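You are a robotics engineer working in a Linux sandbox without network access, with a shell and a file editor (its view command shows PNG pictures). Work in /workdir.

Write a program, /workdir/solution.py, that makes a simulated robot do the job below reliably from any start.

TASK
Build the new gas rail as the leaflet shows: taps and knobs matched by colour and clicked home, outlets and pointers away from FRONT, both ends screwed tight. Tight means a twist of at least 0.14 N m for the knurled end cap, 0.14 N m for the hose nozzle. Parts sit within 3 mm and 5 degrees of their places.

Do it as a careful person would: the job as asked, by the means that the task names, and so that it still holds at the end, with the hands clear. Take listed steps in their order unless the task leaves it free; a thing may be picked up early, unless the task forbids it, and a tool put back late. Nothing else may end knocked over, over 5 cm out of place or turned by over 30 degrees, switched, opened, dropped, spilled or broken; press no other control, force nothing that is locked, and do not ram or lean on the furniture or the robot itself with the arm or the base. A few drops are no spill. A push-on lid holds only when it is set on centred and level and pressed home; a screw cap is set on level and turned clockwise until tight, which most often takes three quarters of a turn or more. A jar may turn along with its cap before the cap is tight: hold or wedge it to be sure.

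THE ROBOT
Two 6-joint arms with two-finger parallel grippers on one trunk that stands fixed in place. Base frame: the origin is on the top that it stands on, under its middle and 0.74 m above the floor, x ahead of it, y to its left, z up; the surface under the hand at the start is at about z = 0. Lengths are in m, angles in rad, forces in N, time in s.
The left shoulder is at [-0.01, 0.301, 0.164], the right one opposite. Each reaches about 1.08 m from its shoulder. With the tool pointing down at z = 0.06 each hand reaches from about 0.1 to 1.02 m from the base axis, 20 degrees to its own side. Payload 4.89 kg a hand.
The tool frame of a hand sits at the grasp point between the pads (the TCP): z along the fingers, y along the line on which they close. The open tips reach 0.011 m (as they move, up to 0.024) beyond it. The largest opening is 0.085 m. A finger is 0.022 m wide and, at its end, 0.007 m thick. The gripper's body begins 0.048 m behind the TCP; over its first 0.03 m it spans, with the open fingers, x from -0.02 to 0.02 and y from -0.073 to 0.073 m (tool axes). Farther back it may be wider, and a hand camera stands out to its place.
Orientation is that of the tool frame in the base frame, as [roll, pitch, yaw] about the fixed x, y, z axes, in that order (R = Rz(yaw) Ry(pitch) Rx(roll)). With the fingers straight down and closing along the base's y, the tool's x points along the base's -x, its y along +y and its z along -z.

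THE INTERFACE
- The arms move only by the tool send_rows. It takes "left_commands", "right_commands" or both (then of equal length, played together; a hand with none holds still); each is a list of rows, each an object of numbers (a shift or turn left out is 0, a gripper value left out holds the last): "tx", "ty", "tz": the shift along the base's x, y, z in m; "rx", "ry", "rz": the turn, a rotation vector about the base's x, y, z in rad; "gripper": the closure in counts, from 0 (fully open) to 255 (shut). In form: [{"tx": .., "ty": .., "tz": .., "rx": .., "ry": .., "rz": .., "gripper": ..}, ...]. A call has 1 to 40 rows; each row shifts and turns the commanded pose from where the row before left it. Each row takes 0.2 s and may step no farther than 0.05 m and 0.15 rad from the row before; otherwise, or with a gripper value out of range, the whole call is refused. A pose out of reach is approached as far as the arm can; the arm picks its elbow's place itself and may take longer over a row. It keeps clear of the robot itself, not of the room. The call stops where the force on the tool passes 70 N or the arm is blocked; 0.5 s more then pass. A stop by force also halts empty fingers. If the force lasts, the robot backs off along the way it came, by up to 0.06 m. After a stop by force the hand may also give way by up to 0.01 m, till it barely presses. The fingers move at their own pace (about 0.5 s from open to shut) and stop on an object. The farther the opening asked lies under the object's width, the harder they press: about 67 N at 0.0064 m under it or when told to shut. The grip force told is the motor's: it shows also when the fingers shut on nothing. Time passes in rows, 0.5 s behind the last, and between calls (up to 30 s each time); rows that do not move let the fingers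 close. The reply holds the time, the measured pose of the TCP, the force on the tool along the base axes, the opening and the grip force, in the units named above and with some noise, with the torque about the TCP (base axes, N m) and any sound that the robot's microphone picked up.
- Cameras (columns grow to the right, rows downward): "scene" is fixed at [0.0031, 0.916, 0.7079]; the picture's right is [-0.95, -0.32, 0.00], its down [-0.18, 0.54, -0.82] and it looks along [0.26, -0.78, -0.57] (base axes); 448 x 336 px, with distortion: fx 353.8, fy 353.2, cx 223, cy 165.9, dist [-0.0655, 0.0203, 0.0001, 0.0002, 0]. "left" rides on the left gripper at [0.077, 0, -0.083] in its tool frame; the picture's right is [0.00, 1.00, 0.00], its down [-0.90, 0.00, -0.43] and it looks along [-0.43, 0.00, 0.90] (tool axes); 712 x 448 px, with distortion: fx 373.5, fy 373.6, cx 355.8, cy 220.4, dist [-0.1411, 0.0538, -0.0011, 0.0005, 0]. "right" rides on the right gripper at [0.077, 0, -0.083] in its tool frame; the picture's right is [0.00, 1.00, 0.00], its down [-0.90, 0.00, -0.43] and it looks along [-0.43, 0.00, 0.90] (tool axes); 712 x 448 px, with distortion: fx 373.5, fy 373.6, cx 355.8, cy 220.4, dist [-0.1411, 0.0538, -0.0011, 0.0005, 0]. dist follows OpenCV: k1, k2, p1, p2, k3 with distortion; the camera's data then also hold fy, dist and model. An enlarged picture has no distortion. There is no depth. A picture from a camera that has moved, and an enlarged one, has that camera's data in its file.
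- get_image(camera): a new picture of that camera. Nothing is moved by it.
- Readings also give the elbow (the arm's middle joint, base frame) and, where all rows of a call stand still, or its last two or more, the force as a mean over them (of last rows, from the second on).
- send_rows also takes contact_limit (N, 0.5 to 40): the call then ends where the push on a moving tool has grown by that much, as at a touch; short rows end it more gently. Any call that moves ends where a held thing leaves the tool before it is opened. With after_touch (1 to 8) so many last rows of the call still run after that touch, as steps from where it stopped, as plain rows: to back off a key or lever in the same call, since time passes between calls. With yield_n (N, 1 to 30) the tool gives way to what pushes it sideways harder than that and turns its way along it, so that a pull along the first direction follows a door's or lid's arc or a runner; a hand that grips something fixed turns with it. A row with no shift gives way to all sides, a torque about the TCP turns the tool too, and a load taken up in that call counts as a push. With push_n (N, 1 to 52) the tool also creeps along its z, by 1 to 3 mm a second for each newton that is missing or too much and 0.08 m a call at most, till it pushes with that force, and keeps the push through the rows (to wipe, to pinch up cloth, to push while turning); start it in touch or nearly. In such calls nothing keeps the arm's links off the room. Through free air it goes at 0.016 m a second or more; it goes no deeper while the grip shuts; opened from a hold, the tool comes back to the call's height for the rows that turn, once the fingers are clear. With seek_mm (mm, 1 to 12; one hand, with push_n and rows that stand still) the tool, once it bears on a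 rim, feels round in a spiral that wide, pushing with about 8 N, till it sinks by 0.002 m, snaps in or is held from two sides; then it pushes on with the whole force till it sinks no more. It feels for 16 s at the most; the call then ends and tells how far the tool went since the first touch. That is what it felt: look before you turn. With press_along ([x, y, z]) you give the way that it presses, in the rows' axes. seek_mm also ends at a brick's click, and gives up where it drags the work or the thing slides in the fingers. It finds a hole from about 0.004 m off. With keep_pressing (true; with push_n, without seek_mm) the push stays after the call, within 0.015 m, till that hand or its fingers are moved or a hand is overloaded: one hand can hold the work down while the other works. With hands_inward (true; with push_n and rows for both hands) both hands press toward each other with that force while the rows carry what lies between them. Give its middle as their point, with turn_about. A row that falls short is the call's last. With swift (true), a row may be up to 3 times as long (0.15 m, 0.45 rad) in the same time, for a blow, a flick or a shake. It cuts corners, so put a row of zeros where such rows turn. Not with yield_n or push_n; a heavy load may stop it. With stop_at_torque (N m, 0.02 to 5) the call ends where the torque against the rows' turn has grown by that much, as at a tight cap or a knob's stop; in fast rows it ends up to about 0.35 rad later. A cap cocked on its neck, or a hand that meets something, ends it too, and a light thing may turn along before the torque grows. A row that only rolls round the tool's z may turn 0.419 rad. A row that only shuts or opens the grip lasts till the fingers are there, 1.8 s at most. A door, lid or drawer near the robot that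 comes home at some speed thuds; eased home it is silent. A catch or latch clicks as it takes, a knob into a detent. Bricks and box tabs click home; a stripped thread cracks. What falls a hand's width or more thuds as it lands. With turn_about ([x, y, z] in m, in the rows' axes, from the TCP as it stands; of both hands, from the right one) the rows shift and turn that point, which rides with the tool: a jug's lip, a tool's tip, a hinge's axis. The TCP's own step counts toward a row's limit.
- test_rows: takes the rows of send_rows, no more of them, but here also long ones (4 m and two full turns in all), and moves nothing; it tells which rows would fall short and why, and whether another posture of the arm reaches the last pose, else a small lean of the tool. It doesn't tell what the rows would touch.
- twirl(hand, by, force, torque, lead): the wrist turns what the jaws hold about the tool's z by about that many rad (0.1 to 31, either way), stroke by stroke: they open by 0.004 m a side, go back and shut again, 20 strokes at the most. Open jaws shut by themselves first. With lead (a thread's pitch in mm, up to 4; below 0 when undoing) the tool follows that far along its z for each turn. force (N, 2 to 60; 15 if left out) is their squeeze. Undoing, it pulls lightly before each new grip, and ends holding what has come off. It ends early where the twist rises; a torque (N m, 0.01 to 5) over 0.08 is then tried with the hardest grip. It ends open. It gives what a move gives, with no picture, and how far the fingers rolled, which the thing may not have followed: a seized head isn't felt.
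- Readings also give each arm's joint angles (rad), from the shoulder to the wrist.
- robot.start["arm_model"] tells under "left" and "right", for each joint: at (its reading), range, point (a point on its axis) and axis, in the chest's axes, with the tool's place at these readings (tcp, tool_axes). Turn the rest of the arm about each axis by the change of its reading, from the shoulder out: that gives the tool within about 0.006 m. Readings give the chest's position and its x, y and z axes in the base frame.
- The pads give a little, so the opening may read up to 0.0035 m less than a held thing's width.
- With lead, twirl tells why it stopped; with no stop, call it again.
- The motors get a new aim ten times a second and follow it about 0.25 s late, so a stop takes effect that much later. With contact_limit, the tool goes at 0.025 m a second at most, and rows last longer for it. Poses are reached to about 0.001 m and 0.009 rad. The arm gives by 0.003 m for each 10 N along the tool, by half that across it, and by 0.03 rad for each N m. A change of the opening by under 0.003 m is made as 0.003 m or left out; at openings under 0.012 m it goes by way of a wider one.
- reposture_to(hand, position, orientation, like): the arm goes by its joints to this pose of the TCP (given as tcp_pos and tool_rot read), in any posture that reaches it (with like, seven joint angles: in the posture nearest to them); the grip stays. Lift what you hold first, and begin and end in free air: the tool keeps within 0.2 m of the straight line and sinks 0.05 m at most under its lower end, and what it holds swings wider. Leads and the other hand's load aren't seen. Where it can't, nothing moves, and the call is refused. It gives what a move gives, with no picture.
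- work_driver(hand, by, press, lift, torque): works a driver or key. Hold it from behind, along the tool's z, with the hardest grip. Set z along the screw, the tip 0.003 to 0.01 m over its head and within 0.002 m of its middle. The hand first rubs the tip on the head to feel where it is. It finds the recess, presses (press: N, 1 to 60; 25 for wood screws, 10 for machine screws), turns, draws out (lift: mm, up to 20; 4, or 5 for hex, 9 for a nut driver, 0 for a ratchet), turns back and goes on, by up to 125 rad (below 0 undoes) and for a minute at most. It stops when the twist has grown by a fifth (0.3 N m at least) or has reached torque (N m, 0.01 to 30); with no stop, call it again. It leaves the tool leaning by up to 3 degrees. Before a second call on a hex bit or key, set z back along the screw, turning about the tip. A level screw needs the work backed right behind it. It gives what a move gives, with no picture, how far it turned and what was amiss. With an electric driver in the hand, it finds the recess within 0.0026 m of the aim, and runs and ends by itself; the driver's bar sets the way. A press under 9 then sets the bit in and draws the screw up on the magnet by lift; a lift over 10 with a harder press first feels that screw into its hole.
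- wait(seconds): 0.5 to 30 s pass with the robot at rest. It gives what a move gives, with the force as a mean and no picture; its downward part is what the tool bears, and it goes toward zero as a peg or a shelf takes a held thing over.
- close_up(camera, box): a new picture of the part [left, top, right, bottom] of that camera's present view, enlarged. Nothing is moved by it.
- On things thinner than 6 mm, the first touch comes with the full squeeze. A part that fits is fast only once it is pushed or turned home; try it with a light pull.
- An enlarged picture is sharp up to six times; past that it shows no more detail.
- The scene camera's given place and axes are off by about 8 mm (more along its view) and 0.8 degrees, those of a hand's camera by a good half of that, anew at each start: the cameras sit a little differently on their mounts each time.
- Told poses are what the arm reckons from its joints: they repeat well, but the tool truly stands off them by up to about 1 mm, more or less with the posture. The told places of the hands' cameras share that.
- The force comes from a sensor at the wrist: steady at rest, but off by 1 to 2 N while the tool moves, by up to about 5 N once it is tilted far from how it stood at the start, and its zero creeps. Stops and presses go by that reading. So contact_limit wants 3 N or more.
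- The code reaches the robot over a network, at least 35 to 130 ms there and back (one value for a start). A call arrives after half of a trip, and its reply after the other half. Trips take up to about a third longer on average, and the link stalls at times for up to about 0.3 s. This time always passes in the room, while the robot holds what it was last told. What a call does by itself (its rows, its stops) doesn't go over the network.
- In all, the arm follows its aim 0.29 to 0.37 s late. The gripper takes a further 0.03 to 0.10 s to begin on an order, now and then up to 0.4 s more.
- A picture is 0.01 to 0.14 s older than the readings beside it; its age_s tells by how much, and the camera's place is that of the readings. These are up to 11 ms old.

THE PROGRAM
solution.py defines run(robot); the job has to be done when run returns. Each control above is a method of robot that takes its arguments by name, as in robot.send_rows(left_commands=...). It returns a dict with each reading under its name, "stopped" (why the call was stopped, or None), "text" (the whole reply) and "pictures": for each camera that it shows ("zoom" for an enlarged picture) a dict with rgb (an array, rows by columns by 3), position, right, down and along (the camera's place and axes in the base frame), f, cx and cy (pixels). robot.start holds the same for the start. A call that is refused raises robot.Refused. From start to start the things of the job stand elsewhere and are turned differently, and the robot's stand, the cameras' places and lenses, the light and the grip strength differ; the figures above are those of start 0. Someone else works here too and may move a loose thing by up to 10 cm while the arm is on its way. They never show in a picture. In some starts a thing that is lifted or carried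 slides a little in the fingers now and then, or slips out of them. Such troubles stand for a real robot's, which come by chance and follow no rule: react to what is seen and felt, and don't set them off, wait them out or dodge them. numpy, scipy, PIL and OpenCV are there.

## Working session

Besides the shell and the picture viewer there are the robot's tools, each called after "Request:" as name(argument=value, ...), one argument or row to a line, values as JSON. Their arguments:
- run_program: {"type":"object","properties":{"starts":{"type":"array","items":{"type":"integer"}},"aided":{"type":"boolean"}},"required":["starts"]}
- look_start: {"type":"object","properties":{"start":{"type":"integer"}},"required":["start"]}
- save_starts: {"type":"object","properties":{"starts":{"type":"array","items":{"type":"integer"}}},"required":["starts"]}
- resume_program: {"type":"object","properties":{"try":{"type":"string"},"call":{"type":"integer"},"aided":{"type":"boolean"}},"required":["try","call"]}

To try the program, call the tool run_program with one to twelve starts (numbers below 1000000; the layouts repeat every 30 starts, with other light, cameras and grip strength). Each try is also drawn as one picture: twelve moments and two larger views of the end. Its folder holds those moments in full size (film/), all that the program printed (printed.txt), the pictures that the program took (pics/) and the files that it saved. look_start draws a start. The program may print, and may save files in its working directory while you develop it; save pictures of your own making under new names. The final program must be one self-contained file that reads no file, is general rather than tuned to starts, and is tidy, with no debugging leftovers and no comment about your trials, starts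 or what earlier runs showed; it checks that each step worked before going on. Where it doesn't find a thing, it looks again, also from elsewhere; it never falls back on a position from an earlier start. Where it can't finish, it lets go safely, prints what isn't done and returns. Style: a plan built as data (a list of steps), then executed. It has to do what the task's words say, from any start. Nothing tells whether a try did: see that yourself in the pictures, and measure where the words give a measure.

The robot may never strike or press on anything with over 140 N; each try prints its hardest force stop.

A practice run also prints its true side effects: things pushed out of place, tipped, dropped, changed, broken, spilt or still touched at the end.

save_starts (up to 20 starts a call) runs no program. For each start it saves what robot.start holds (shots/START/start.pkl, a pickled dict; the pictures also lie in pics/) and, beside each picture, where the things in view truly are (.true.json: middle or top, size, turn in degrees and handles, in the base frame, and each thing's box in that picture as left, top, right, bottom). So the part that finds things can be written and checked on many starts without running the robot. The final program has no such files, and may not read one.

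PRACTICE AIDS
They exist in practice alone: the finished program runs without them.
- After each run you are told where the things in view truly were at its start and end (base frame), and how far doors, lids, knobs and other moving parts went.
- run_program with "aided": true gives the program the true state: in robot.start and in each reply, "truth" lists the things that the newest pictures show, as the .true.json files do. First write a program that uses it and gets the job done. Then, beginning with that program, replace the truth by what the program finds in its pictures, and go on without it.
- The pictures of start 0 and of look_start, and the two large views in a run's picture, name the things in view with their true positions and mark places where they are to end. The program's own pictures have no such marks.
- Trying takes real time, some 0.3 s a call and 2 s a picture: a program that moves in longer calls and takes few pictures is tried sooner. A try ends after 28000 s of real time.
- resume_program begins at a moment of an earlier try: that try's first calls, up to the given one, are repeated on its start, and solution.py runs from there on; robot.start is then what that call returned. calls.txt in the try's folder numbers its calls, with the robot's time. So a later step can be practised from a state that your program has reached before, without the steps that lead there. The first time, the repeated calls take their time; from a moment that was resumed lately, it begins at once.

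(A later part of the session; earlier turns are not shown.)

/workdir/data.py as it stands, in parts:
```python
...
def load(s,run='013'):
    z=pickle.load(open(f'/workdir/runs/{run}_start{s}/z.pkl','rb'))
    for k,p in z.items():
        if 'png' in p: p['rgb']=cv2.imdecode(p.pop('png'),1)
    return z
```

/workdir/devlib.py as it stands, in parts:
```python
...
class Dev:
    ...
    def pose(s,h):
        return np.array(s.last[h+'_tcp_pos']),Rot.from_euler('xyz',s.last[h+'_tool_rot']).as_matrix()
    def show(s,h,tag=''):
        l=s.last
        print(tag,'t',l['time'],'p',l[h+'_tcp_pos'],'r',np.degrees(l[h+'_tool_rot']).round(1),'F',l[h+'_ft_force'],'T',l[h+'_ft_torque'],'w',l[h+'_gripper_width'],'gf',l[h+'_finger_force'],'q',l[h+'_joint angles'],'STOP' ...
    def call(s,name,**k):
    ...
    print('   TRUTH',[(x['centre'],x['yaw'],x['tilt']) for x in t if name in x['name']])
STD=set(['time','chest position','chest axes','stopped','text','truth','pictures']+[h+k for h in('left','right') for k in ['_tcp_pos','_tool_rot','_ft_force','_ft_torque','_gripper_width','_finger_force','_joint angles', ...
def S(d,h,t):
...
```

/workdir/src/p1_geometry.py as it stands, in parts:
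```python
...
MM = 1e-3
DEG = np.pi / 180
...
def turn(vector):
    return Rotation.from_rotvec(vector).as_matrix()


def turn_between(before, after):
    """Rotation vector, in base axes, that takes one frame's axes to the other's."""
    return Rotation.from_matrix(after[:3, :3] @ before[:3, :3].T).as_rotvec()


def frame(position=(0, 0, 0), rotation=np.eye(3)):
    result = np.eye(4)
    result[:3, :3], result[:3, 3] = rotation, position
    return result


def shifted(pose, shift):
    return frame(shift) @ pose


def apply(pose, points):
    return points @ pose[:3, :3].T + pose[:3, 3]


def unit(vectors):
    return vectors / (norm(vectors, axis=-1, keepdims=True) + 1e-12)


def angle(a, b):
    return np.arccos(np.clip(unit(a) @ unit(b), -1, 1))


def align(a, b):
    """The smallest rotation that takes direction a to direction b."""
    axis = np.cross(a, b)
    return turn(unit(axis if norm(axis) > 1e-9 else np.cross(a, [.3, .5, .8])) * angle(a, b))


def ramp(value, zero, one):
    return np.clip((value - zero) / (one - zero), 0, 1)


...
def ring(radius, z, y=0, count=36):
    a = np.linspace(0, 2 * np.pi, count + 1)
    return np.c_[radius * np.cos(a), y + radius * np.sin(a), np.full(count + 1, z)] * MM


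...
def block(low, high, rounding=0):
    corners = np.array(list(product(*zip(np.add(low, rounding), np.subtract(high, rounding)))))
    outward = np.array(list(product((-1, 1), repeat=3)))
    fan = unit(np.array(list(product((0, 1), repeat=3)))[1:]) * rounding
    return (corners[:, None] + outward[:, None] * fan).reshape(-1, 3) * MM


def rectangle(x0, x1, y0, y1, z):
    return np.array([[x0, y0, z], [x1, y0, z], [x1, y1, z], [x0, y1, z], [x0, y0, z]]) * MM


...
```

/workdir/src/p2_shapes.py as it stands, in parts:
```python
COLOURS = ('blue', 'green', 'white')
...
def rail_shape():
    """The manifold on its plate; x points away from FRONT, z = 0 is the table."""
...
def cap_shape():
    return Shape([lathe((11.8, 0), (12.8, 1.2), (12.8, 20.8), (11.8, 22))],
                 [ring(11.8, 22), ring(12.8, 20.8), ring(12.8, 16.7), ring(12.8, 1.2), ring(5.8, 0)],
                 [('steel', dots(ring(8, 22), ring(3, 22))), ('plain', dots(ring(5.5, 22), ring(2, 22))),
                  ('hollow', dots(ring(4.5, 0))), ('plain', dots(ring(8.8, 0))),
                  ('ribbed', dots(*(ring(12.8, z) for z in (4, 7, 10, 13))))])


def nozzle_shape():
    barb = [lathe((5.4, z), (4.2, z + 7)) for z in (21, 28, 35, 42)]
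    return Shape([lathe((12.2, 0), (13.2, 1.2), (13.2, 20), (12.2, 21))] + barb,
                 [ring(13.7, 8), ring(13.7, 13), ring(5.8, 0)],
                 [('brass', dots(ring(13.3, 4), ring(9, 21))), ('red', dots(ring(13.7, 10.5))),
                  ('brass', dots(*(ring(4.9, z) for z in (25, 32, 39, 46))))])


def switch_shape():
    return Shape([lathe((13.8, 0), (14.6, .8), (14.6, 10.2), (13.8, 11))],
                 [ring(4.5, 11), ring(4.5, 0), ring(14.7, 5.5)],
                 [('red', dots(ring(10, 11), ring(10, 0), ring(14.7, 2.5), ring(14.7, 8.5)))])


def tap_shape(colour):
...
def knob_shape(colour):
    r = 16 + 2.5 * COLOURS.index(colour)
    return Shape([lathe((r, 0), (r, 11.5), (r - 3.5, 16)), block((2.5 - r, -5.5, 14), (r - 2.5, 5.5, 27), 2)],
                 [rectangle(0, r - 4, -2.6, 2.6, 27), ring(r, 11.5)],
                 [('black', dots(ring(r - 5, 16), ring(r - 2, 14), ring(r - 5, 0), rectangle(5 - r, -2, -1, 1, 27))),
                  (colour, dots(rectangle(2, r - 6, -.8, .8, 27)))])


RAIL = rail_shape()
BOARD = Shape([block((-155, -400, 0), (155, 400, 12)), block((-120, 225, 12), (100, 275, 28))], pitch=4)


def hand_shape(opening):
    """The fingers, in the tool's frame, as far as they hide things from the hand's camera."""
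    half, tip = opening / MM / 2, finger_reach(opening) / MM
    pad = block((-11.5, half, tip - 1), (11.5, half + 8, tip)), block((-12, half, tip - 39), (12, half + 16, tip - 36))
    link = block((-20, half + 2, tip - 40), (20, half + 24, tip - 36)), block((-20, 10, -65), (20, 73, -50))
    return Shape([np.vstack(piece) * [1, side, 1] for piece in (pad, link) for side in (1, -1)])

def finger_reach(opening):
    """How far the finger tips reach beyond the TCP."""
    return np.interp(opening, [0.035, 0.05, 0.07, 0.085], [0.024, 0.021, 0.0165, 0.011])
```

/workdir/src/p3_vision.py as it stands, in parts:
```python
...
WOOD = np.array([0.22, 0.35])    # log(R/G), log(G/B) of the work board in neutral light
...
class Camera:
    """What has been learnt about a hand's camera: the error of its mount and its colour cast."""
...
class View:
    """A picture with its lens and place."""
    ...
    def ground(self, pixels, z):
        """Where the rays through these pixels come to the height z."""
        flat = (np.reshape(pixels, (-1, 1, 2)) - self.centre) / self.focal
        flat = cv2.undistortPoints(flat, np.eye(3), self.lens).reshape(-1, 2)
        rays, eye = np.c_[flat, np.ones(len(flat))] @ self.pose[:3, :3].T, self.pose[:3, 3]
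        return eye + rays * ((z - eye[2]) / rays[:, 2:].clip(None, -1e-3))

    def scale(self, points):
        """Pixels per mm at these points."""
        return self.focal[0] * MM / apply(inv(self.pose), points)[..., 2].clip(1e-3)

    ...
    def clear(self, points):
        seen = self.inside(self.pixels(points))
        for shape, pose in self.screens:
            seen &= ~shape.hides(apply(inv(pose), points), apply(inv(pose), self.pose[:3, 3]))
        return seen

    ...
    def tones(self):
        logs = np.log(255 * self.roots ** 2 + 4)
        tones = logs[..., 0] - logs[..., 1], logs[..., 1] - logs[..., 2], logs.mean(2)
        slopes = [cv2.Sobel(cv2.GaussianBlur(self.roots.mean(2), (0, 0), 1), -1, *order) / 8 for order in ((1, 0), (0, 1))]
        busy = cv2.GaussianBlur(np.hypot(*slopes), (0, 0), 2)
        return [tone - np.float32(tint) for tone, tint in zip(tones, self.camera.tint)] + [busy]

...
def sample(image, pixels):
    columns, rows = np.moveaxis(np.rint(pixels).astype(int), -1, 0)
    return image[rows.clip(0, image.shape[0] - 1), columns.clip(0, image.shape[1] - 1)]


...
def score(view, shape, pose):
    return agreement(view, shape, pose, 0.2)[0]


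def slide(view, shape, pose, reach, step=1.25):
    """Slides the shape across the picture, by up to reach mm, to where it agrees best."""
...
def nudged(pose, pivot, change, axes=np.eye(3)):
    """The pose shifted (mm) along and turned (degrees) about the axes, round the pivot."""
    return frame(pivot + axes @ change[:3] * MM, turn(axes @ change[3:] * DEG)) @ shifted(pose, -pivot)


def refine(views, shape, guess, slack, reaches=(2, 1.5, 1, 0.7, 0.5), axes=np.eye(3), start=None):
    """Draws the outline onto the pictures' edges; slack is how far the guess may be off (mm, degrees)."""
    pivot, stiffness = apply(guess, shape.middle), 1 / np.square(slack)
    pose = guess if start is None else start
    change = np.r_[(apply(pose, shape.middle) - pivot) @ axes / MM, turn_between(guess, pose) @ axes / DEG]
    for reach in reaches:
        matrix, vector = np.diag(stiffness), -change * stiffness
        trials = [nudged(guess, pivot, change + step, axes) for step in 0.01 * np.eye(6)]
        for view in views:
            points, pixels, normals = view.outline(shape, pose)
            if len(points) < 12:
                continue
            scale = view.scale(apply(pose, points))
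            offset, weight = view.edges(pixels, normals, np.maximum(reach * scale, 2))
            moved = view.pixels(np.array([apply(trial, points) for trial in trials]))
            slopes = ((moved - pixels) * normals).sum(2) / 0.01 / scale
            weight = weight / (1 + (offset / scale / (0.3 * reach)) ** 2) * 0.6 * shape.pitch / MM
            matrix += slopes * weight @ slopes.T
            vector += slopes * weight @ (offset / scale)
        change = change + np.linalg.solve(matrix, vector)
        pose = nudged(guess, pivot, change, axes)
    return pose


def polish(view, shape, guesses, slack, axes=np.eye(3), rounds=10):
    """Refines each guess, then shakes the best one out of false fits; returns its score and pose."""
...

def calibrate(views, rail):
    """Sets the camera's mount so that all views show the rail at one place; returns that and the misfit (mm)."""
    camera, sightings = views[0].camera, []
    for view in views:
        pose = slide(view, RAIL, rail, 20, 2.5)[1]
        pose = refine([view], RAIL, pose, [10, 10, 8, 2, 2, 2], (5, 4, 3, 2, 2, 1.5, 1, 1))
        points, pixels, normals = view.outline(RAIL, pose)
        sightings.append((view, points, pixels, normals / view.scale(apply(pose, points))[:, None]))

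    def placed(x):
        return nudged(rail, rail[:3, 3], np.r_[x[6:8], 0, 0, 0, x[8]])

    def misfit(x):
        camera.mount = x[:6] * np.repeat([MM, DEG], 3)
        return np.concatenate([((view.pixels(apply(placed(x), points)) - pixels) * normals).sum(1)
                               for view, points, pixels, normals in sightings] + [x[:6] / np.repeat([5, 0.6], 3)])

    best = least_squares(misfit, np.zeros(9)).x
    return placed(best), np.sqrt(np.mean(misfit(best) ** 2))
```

```bash
cd /workdir && python - <<'E'
import re
p='src/p1_geometry.py'; s=open(p).read()
s=s.replace('''    result = np.eye(4)
    result[:3, :3], result[:3, 3] = rotation, position
    return result
''','''    result = np.zeros(np.broadcast_shapes(np.shape(position)[:-1], rotation.shape[:-2]) + (4, 4))
    result[..., :3, :3], result[..., :3, 3], result[..., 3, 3] = rotation, position, 1
    return result
''')
s=s.replace('''    return points @ pose[:3, :3].T + pose[:3, 3]
''','''    """The points as placed by a pose, or by each of a stack of poses."""
    return points @ np.swapaxes(pose[..., :3, :3], -1, -2) + (pose[:3, 3] if pose.ndim == 2 else pose[:, None, :3, 3])
''')
s=s.replace('''def shifted(''','''def spins(count):
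    """Frames turned about z in equal steps, once round."""
    return frame(rotation=turn(np.outer(np.arange(count) * 2 * np.pi / count, Z)))


def shifted(''')
open(p,'w').write(s)

p='src/p2_shapes.py'; s=open(p).read()
s=s.replace('''RAIL = rail_shape()
''','''RAIL = rail_shape()
''')
s=s.replace('''pitch=4)
''','''pitch=4)

# Room round the board that is kept clear of: the table, the leaflets behind, and the things at either end.
SURROUNDINGS = [block((-900, -900, -10), (900, 900, 0)),
                np.vstack([rectangle(173, 500, -700, 700, 0), rectangle(320, 500, -700, 700, 270)]) ,
                block((-160, -900, 0), (300, -403, 85)), block((-160, -900, 0), (300, -430, 125)),
                block((-100, 475, 0), (300, 900, 50)), block((-200, 600, 0), (300, 900, 150))]
''',1).replace(')]) ,',')]),')
s=s.replace('''def finger_reach(''','''def hand_balls(opening):
    """Balls that cover the hand, its camera and the wrist: x, y, z and radius in the tool's frame."""
    half, tip = opening / MM / 2, finger_reach(opening) / MM
    finger = [(x, half + y, tip - z, 0) for x in (-11, 0, 11) for y, z in ((0, 0), (7.5, 0), (4, 9), (11, 18), (14, 34))]
    finger += [(x, half + 8, tip - 45, 6) for x in (-14, 0, 14)] + [(x, half + 25, tip - 51, 8) for x in (-6, 6)]
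    finger += [(0, 43 + half / 2, -52, 14), (0, 56, -78, 14), (0, 15, -93, 31)]
    body = [(0, 0, -z, radius) for z, radius in ((125, 42), (165, 42), (205, 45), (242, 60))]
    camera = [(85, 0, -98, 22), (58, 0, -115, 18), (-38, 0, -100, 24)]
    return np.vstack([finger, np.multiply(finger, [1, -1, 1, 1]), body, camera]) * MM


def finger_reach(''')
s+='''# ---------------------------------------------------------------- the parts

@dataclass(eq=False)
class Kind:
    """A sort of part. Its frame has z up and x along its outlet or pointer, as it sits on the rail."""
    name: str
    family: str
    shape: Shape
    rests: list        # its own directions that may point up while it lies loose
    width: float       # between the pads
    patch: np.ndarray  # where the pads should bear, seen along y; the finger tips stay above its lower edge
    entry: float       # the height at which it meets its seat
    home: float        # the height at which it is fast

    @property
    def round(self):
        return self.family in ('nozzle', 'cap', 'switch')


def leaning(*degrees, towards=(X,)):
    return [np.cos(a * DEG) * Z + np.sin(a * DEG) * side for a in degrees for side in towards]


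def patch(half, low, high):
    return np.array(list(product(np.linspace(-half, half, 5 if half else 1), [0], np.linspace(low, high, 9)))) * MM


NOZZLE = Kind('hose nozzle', 'nozzle', nozzle_shape(), leaning(0, 90), 0.027, patch(0, 1, 20), 0.090, 0.074)
CAP = Kind('end cap', 'cap', cap_shape(), leaning(0, 90, 180), 0.026, patch(0, 1, 21), 0.090, 0.074)
SWITCH = Kind('ignition switch', 'switch', switch_shape(), leaning(0, 20, 35, 50, 90), 0.030, patch(0, 0, 11), 0.133, 0.108)
TAPS = {colour: Kind(f'{colour} tap', 'tap', tap_shape(colour), [Z, X, Y, -Y], 0.024 + size * MM, patch(9, 2, 22), 0.096, 0.084)
        for size, colour in enumerate(COLOURS)}
KNOBS = {colour: Kind(f'{colour} knob', 'knob', knob_shape(colour), [Z, -Z], 0.011, patch(9, 17.5, 26), 0.133, 0.1215)
         for colour in COLOURS}
KINDS = [NOZZLE, CAP, SWITCH, *TAPS.values(), *KNOBS.values()]


@dataclass(eq=False)
class Thing:
    """A part that has been seen."""
    kind: Kind
    pose: np.ndarray
    score: float = 1.0

    @property
    def middle(self):
        return apply(self.pose, self.kind.shape.middle)


@dataclass(eq=False)
class Seat:
    """A place on the rail, and the kind of part that belongs there."""
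    kind: Kind
    y: float

    def pose(self, rail):
        return rail @ frame([0, self.y * MM, self.kind.home])


'''
s=s.replace('''[0.024, 0.021, 0.0165, 0.011])


# ---''','''[0.024, 0.021, 0.0165, 0.011])


# ---''')
open(p,'w').write(s)

p='src/p3_vision.py'; s=open(p).read()
s=s.replace('''def calibrate(views, rail):''','''def suspects(shares):
    """The kinds of part that a blob with these shares of colour may be."""
    likely = dict(switch=shares['red'] > .25, knob=shares['black'] > .25, tap=shares['brass'] > .03,
                  nozzle=shares['brass'] > .03, cap=shares['red'] < .25 and shares['brass'] < .15)
    return [kind for kind in KINDS if likely[kind.family]]


def recognise(view, kind, pixel, levels):
    """The best fit of a loose part of this kind near a pixel, resting at one of the levels."""
    shape = kind.shape
    body = shape.points[shape.points[:, 2] >= 0] - shape.middle

    def resting(rotation, pixel, level):
        return frame(view.ground(pixel, level - (body @ rotation[2]).min())[0] - rotation @ shape.middle, rotation)

    view.open_ground, guesses = True, []
    for level, up in product(levels, kind.rests):
        for spin in spins(1 if kind.round and abs(up[2]) > 0.99 else 24):
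            guesses.append(slide(view, shape, resting(spin[:3, :3] @ align(up, Z), pixel, level), 20))
    guesses.sort(key=itemgetter(0))
    if guesses[-1][0] < 0.08:
        return Thing(kind, guesses[-1][1], 0)
    merit, pose = polish(view, shape, [pose for _, pose in guesses[-6:]], [5, 5, 1.5, 4, 4, 10])
    if angle(pose[:3, 2], Z) < 8 * DEG:
        pose = nudged(pose, apply(pose, shape.middle), np.r_[0, 0, 0, np.cross(pose[:3, 2], Z) / DEG])
    return Thing(kind, pose, merit)


def fit_rail(view, guess, reach=10):
    pose = slide(view, RAIL, guess, reach, reach / 8)[1]
    pose = refine([view], RAIL, pose, [5, 5, 0.7, 0.1, 0.1, 2], (4, 3, 2, 1.5, 1, 0.7, 0.5))
    return score(view, RAIL, pose), pose


def rail_guesses(view):
    """Poses of the rail, either way round, for each blue patch of about its plate's size."""
    blue = cv2.morphologyEx(np.uint8(view.colour('blue') > 0.5), cv2.MORPH_CLOSE, np.ones((41, 41)))
    for border in cv2.findContours(blue, cv2.RETR_EXTERNAL, cv2.CHAIN_APPROX_SIMPLE)[0]:
        corners = cv2.boxPoints(cv2.minAreaRect(np.float32(view.ground(border, 0.024)[:, :2] / MM))) * MM
        across, along = sorted(np.diff(corners[:3], axis=0), key=norm)
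        if 0.05 < norm(across) < 0.12 and 0.27 < norm(along) < 0.38:
            yield from frame([*corners.mean(0), 0], turn(np.arctan2(-along[0], along[1]) * Z)) @ spins(2)


def balance_colours(view, board):
    """Learns the camera's colour cast from the bare wood."""
    points = apply(board, np.array(list(product(range(-140, 141, 10), range(-390, 391, 10), [12]))) * MM)
    pixels = view.pixels(points[view.clear(points)])
    view.camera.tint = view.camera.tint + [np.median(sample(tone, pixels)) for tone in view.tones[:3]] - np.r_[WOOD, 0]
    del view.tones


def calibrate(views, rail):''')
open(p,'w').write(s)
E
cat > src/p4_arms.py <<'E'
# ---------------------------------------------------------------- arms

DOWN = np.diag([-1.0, 1, -1])
OPEN = 0.0852
GIVE = np.array([0.15, 0.15, 0.3]) * MM    # how far the arm gives for each newton
STILL = np.zeros((1, 6))


class Setback(Exception):
    """Something did not go as planned; the step may be tried again."""


def step_between(before, after):
    return np.r_[after[:3, 3] - before[:3, 3], turn_between(before, after)]


def divided(step, longest=0.045, widest=0.14):
    count = int(max(norm(step[:3]) / longest, norm(step[3:]) / widest)) + 1
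    return np.tile(step / count, (count, 1))


class Arm:
    """One arm with its gripper and camera."""

    def __init__(self, robot, side):
        self.robot, self.side, self.reading = robot, side, robot.start
        model = robot.start['arm_model'][side]
        chest = frame(robot.start['chest position'], np.transpose(robot.start['chest axes']))
        axes, pivots, self.zero, self.limits = (np.array(model[key])[norm(model['axis'], axis=1) > 0.5]
                                                for key in ('axis', 'point', 'at', 'range'))
        self.axes, self.pivots = unit(axes @ chest[:3, :3].T), apply(chest, pivots)
        self.tool = chest @ frame(model['tcp'], Rotation.from_matrix(np.transpose(model['tool_axes'])).as_matrix())
        self.base = self.pivots[0] * [1, 1, 0]
        self.camera = Camera()
        self.finder = View(robot.start['pictures'][side], self.camera)
        self.eye = inv(self.pose) @ self.finder.told
        self.load = None    # the held thing, in the tool's frame
        self.clicked = False

    def read(self, name):
        return np.array(self.reading[f'{self.side}_{name}'], float)

    @property
    def pose(self):
        return frame(self.read('tcp_pos'), Rotation.from_euler('xyz', self.read('tool_rot')).as_matrix())

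    @property
    def opening(self):
        return float(self.read('gripper_width'))

    @property
    def force(self):
        return self.read('ft_force')

    @property
    def roll(self):
        return self.read('joint angles')[-1]

    def links(self, joints):
        """For a stack of joint angles, how each link has moved from the model's posture."""
        moves = [np.eye(4)]
        for pivot, axis, change in zip(self.pivots, self.axes, (joints - self.zero).T):
            rotation = turn(np.outer(change, axis))
            moves.append(moves[-1] @ frame(pivot - rotation @ pivot, rotation))
        return np.stack(moves[1:], 1)

    def joint_places(self, links):
        return np.einsum('njab,jb->nja', links[..., :3, :3], self.pivots) + links[..., :3, 3]

    def solve(self, poses):
        """Joint angles for a stack of tool poses, and how far each posture keeps from the joints' ends."""
        def bearing(pose):
            wrist = pose[..., :3, 3] - 0.24 * pose[..., :3, 2] - self.base
            return np.arctan2(wrist[..., 1], wrist[..., 0])

        joints = np.tile(self.zero, (len(poses), 1))
        joints[:, 0] += (bearing(poses) - bearing(self.tool)) * self.axes[0, 2]
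        for _ in range(14):
            links = self.links(joints)
            tools = links[:, -1] @ self.tool
            axes = np.einsum('njab,jb->nja', links[..., :3, :3], self.axes)
            error = np.c_[poses[:, :3, 3] - tools[:, :3, 3], 0.3 * (poses[:, :3, 2] - tools[:, :3, 2])]
            slopes = np.dstack([np.cross(axes, tools[:, None, :3, 3] - self.joint_places(links)),
                                0.3 * np.cross(axes, tools[:, None, :3, 2])])[:, :5]
            change = np.linalg.solve(slopes @ slopes.swapaxes(1, 2) + 1e-4 * np.eye(5), slopes @ error[..., None])[..., 0]
            joints[:, :5] += change / np.maximum(1, abs(change).max(1, keepdims=True) / 0.4)
        now, wanted = tools[:, :3, 0], poses[:, :3, 0]
        roll = joints[:, 5] + np.arctan2((np.cross(now, wanted) * axes[:, 5]).sum(1), (now * wanted).sum(1))
        joints[:, 5] = (roll + np.pi) % (2 * np.pi) - np.pi
        leeway = np.c_[joints - self.limits[:, 0], self.limits[:, 1] - joints, joints[:, 2] - 0.2, np.sin(joints[:, 4]) - 0.1]
        return joints, np.where(norm(error, axis=1) < 2 * MM, leeway.min(1), -1)

    def balls(self, joints, opening, load=None):
        """Centres and radii of balls round the hand, what it holds, the wrist and the forearm."""
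        links, hand = self.links(joints), hand_balls(opening)
        if load:
            hand = np.vstack([hand, np.pad(apply(load.pose, load.kind.shape.points[::7]), ((0, 0), (0, 1)))])
        elbow, forearm, wrist = self.joint_places(links).swapaxes(0, 1)[2:5]
        arm = np.stack([wrist, forearm, 0.7 * forearm + 0.3 * elbow], 1)
        return np.hstack([apply(links[:, -1] @ self.tool, hand[:, :3]), arm]), np.r_[hand[:, 3], 0.065, 0.065, 0.055]

    def rows(self, steps):
        return {f'{self.side}_commands': [dict(zip(('tx', 'ty', 'tz', 'rx', 'ry', 'rz'), map(float, step))) for step in steps]}

    def allows(self, poses):
        """Whether the robot finds the way through these poses clear of itself."""
        steps = [step_between(*pair) for pair in zip([self.pose, *poses], poses)]
        return 'short' not in self.robot.test_rows(**self.rows(steps))['text']

    def send(self, steps, opening=None, **limits):
        """Runs the steps; returns why they were stopped, if they were."""
        for first in range(0, len(steps), 40):
            rows = self.rows(steps[first:first + 40])
            if opening is not None:
                rows[f'{self.side}_commands'][0]['gripper'] = round(255 * (1 - float(np.clip(opening / OPEN, 0, 1))))
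            self.reading = self.robot.send_rows(**rows, **limits)
            self.clicked |= 'snap' in str(self.reading.get('heard'))
            if self.load and opening is None and self.opening < self.load.kind.width - 0.006:
                name, self.load = self.load.kind.name, None
                raise Setback(f'the {name} slipped out of the fingers')
            if self.reading['stopped']:
                return self.reading['stopped']
        return None

    def follow(self, *legs, opening=None):
        """Moves through free air along legs of poses, with a pause after each leg."""
        steps, here = [], self.pose
        for leg in legs:
            for pose in leg:
                steps.append(divided(step_between(here, pose)))
                here = pose
            steps.append(STILL)
        stop = self.send(np.vstack(steps), opening)
        if stop or norm(step_between(self.pose, here) / np.repeat([0.005, 0.04], 3)) > 1:
            raise Setback(f'the {self.side} hand did not get to its place ({stop})')

    def move(self, pose, opening=None):
        self.follow([pose], opening=opening)

    def rise(self, by):
        self.move(shifted(self.pose, by * Z))

    def lower(self, by, pace=0.002):
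        """Goes down until it touches something; returns how far it went."""
        start = self.pose[2, 3]
        self.send(divided(np.r_[-by * Z, 0, 0, 0], pace), contact_limit=6)
        return start - self.pose[2, 3]

    def give_way(self, idle, push=0):
        """Moves so that the tool bears no side force and presses down with about so many newtons."""
        self.send([np.r_[(self.force - idle - push * Z) * GIVE, 0, 0, 0]])

    def grip(self, opening):
        self.send(STILL, opening)

    def let_go(self, opening):
        self.load = None
        self.grip(opening)

    def overhead(self, position, heading=0):
        """The tool's pose that makes its camera look straight down from a position."""
        rotation = turn(heading * DEG * Z) @ DOWN @ align(self.eye[:3, 2], Z)
        return frame(position - rotation @ self.eye[:3, 3], rotation)

    def picture(self, point=None, half=0.04):
        """A view by the hand's camera, enlarged round a point if one is given."""
        if point is None:
            return View(self.robot.get_image(camera=self.side)['pictures'][self.side], self.camera)
        finder = self.finder
        finder.told = self.pose @ self.eye
        size = finder.size * np.clip(2 * half / MM * finder.scale(point) / finder.size[1], 1 / 6, 1)
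        corner = np.clip(finder.pixels(point) - size / 2, 0, finder.size - size)
        box = [int(edge) for edge in np.r_[corner, corner + size]]
        return View(self.robot.close_up(camera=self.side, box=box)['pictures']['zoom'], self.camera)


E
cat > src/p5_grips.py <<'E'
# ---------------------------------------------------------------- grips

FAN = np.vstack([ring(np.cos(a * DEG), np.sin(a * DEG), count=count)[:-1] / MM
                 for a, count in ((0, 24), (30, 12), (60, 8), (90, 1))])


class Obstacles:
    """Convex solids, each taken to reach down to the table: what clears them can also be lifted straight off."""

    def __init__(self, solids, heading):
        self.fan = np.float32(FAN @ heading.T)
        self.extents = np.float32([(solid @ self.fan.T).max(0) for solid in solids])

    def room(self, centres, radii, margin):
        """For each set of balls: below 0 if it comes within the margin, 1 if it has ample room at its sides."""
        ample = np.float32(0.0003 + 0.008 * norm(FAN[:, :2], axis=1))
        reach = np.float32(centres) @ self.fan.T - np.float32(radii + margin)[:, None]
        result, nearest = np.ones(len(centres)), reach.min(0)
        for extent in self.extents:
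            near = ((nearest - extent) / ample).max(1) < 1
            if near.any():
                result = np.minimum(result, ((reach[:, near] - extent) / ample).max(2).min(1))
        return result


@dataclass(eq=False)
class Grip:
    """A way to take a thing."""
    arm: Arm
    tool: np.ndarray
    load: Thing    # the thing in the tool's frame
    opening: float
    cost: float


def slant(hold):
    """The angle between a held part's axis and the fingers."""
    return np.arccos(np.clip(-hold[..., 2, 2], -1, 1))


def squared(kind, hold):
    """The same hold, with a round part turned about its axis so that its y lies along the tool's."""
    return hold @ frame(rotation=turn(np.arctan2(-hold[1, 0], hold[1, 1]) * Z)) if kind.round else hold


def holds(thing):
    """Ways to close the fingers on a thing: the tool's poses, the thing's poses in the tool, and costs."""
    kind, axis = thing.kind, thing.pose[:3, 2]
    if not kind.round:
        faces = [thing.pose]
    elif abs(axis[2]) > 0.98:
        faces = list(thing.pose @ spins(12)[:1] @ spins(24)[:12])
    else:
        level = unit(np.cross(Z, axis))
        faces = [frame(thing.pose[:3, 3], np.c_[np.cross(level, axis), level, axis])]
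    if kind is SWITCH:
        faces += [face @ frame(2 * kind.shape.middle, turn(np.pi * Y)) for face in faces]
    tip = finger_reach(kind.width)
    face, side, lean, offset, depth = np.array(list(product(
        range(len(faces)), (1, -1), np.arange(-60, 61, 10), (-8, -4, 0, 4, 8), np.arange(1, 18, 1.5)))).T
    poses = np.array(faces)[face.astype(int)]
    closing = poses[:, :3, 1] * side[:, None]
    down = unit(np.cross(np.cross(Z, closing), closing))
    rotation = turn(closing * (lean * DEG)[:, None]) @ np.dstack([np.cross(closing, down), closing, down])
    tools = frame(apply(poses, kind.patch.mean(0))[:, 0], rotation) @ frame(np.outer(offset * MM, X) + np.outer(depth * MM - tip, Z))
    held = inv(tools) @ poses
    x, _, z = np.moveaxis(apply(held, kind.patch), -1, 0)
    covered = (ramp(abs(x), 0.0115, 0.009) * ramp(z, tip, tip - MM)).mean(1)
    lowest = apply(inv(held), np.array([[-0.011, 0, tip], [0.011, 0, tip]]))[..., 2].min(1)
    cost = 2.5 * (1 - covered) + (offset / 12) ** 2 + (lean / 70) ** 2 + (slant(held) / (55 * DEG)) ** 2 + 0.4 * (lean > 15)
    good = (covered > 0.4) & ((lowest > kind.patch[:, 2].min() - 0.2 * MM) | (slant(held) > 75 * DEG))
    return tools[good], held[good], cost[good]


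def strain(arm, tools, opening, obstacles, load=None):
    """The cost of each of these tool poses for the arm; infinite where it can't go there from above."""
    (joints, leeway), (_, leeway_above) = arm.solve(tools), arm.solve(shifted(tools, LOOK_FROM * Z))
    leeway = np.minimum(leeway, leeway_above)
    room = obstacles.room(*arm.balls(joints, opening), 2.5 * MM)
    cost = 1 - room + 0.5 * ramp(leeway, 0.5, 0.1) + 0.04 * abs(joints[:, 5] - arm.roll)
    return np.where((room > 0) & (leeway > 0.1), cost, np.inf)


E

```

```text
(no output)
```

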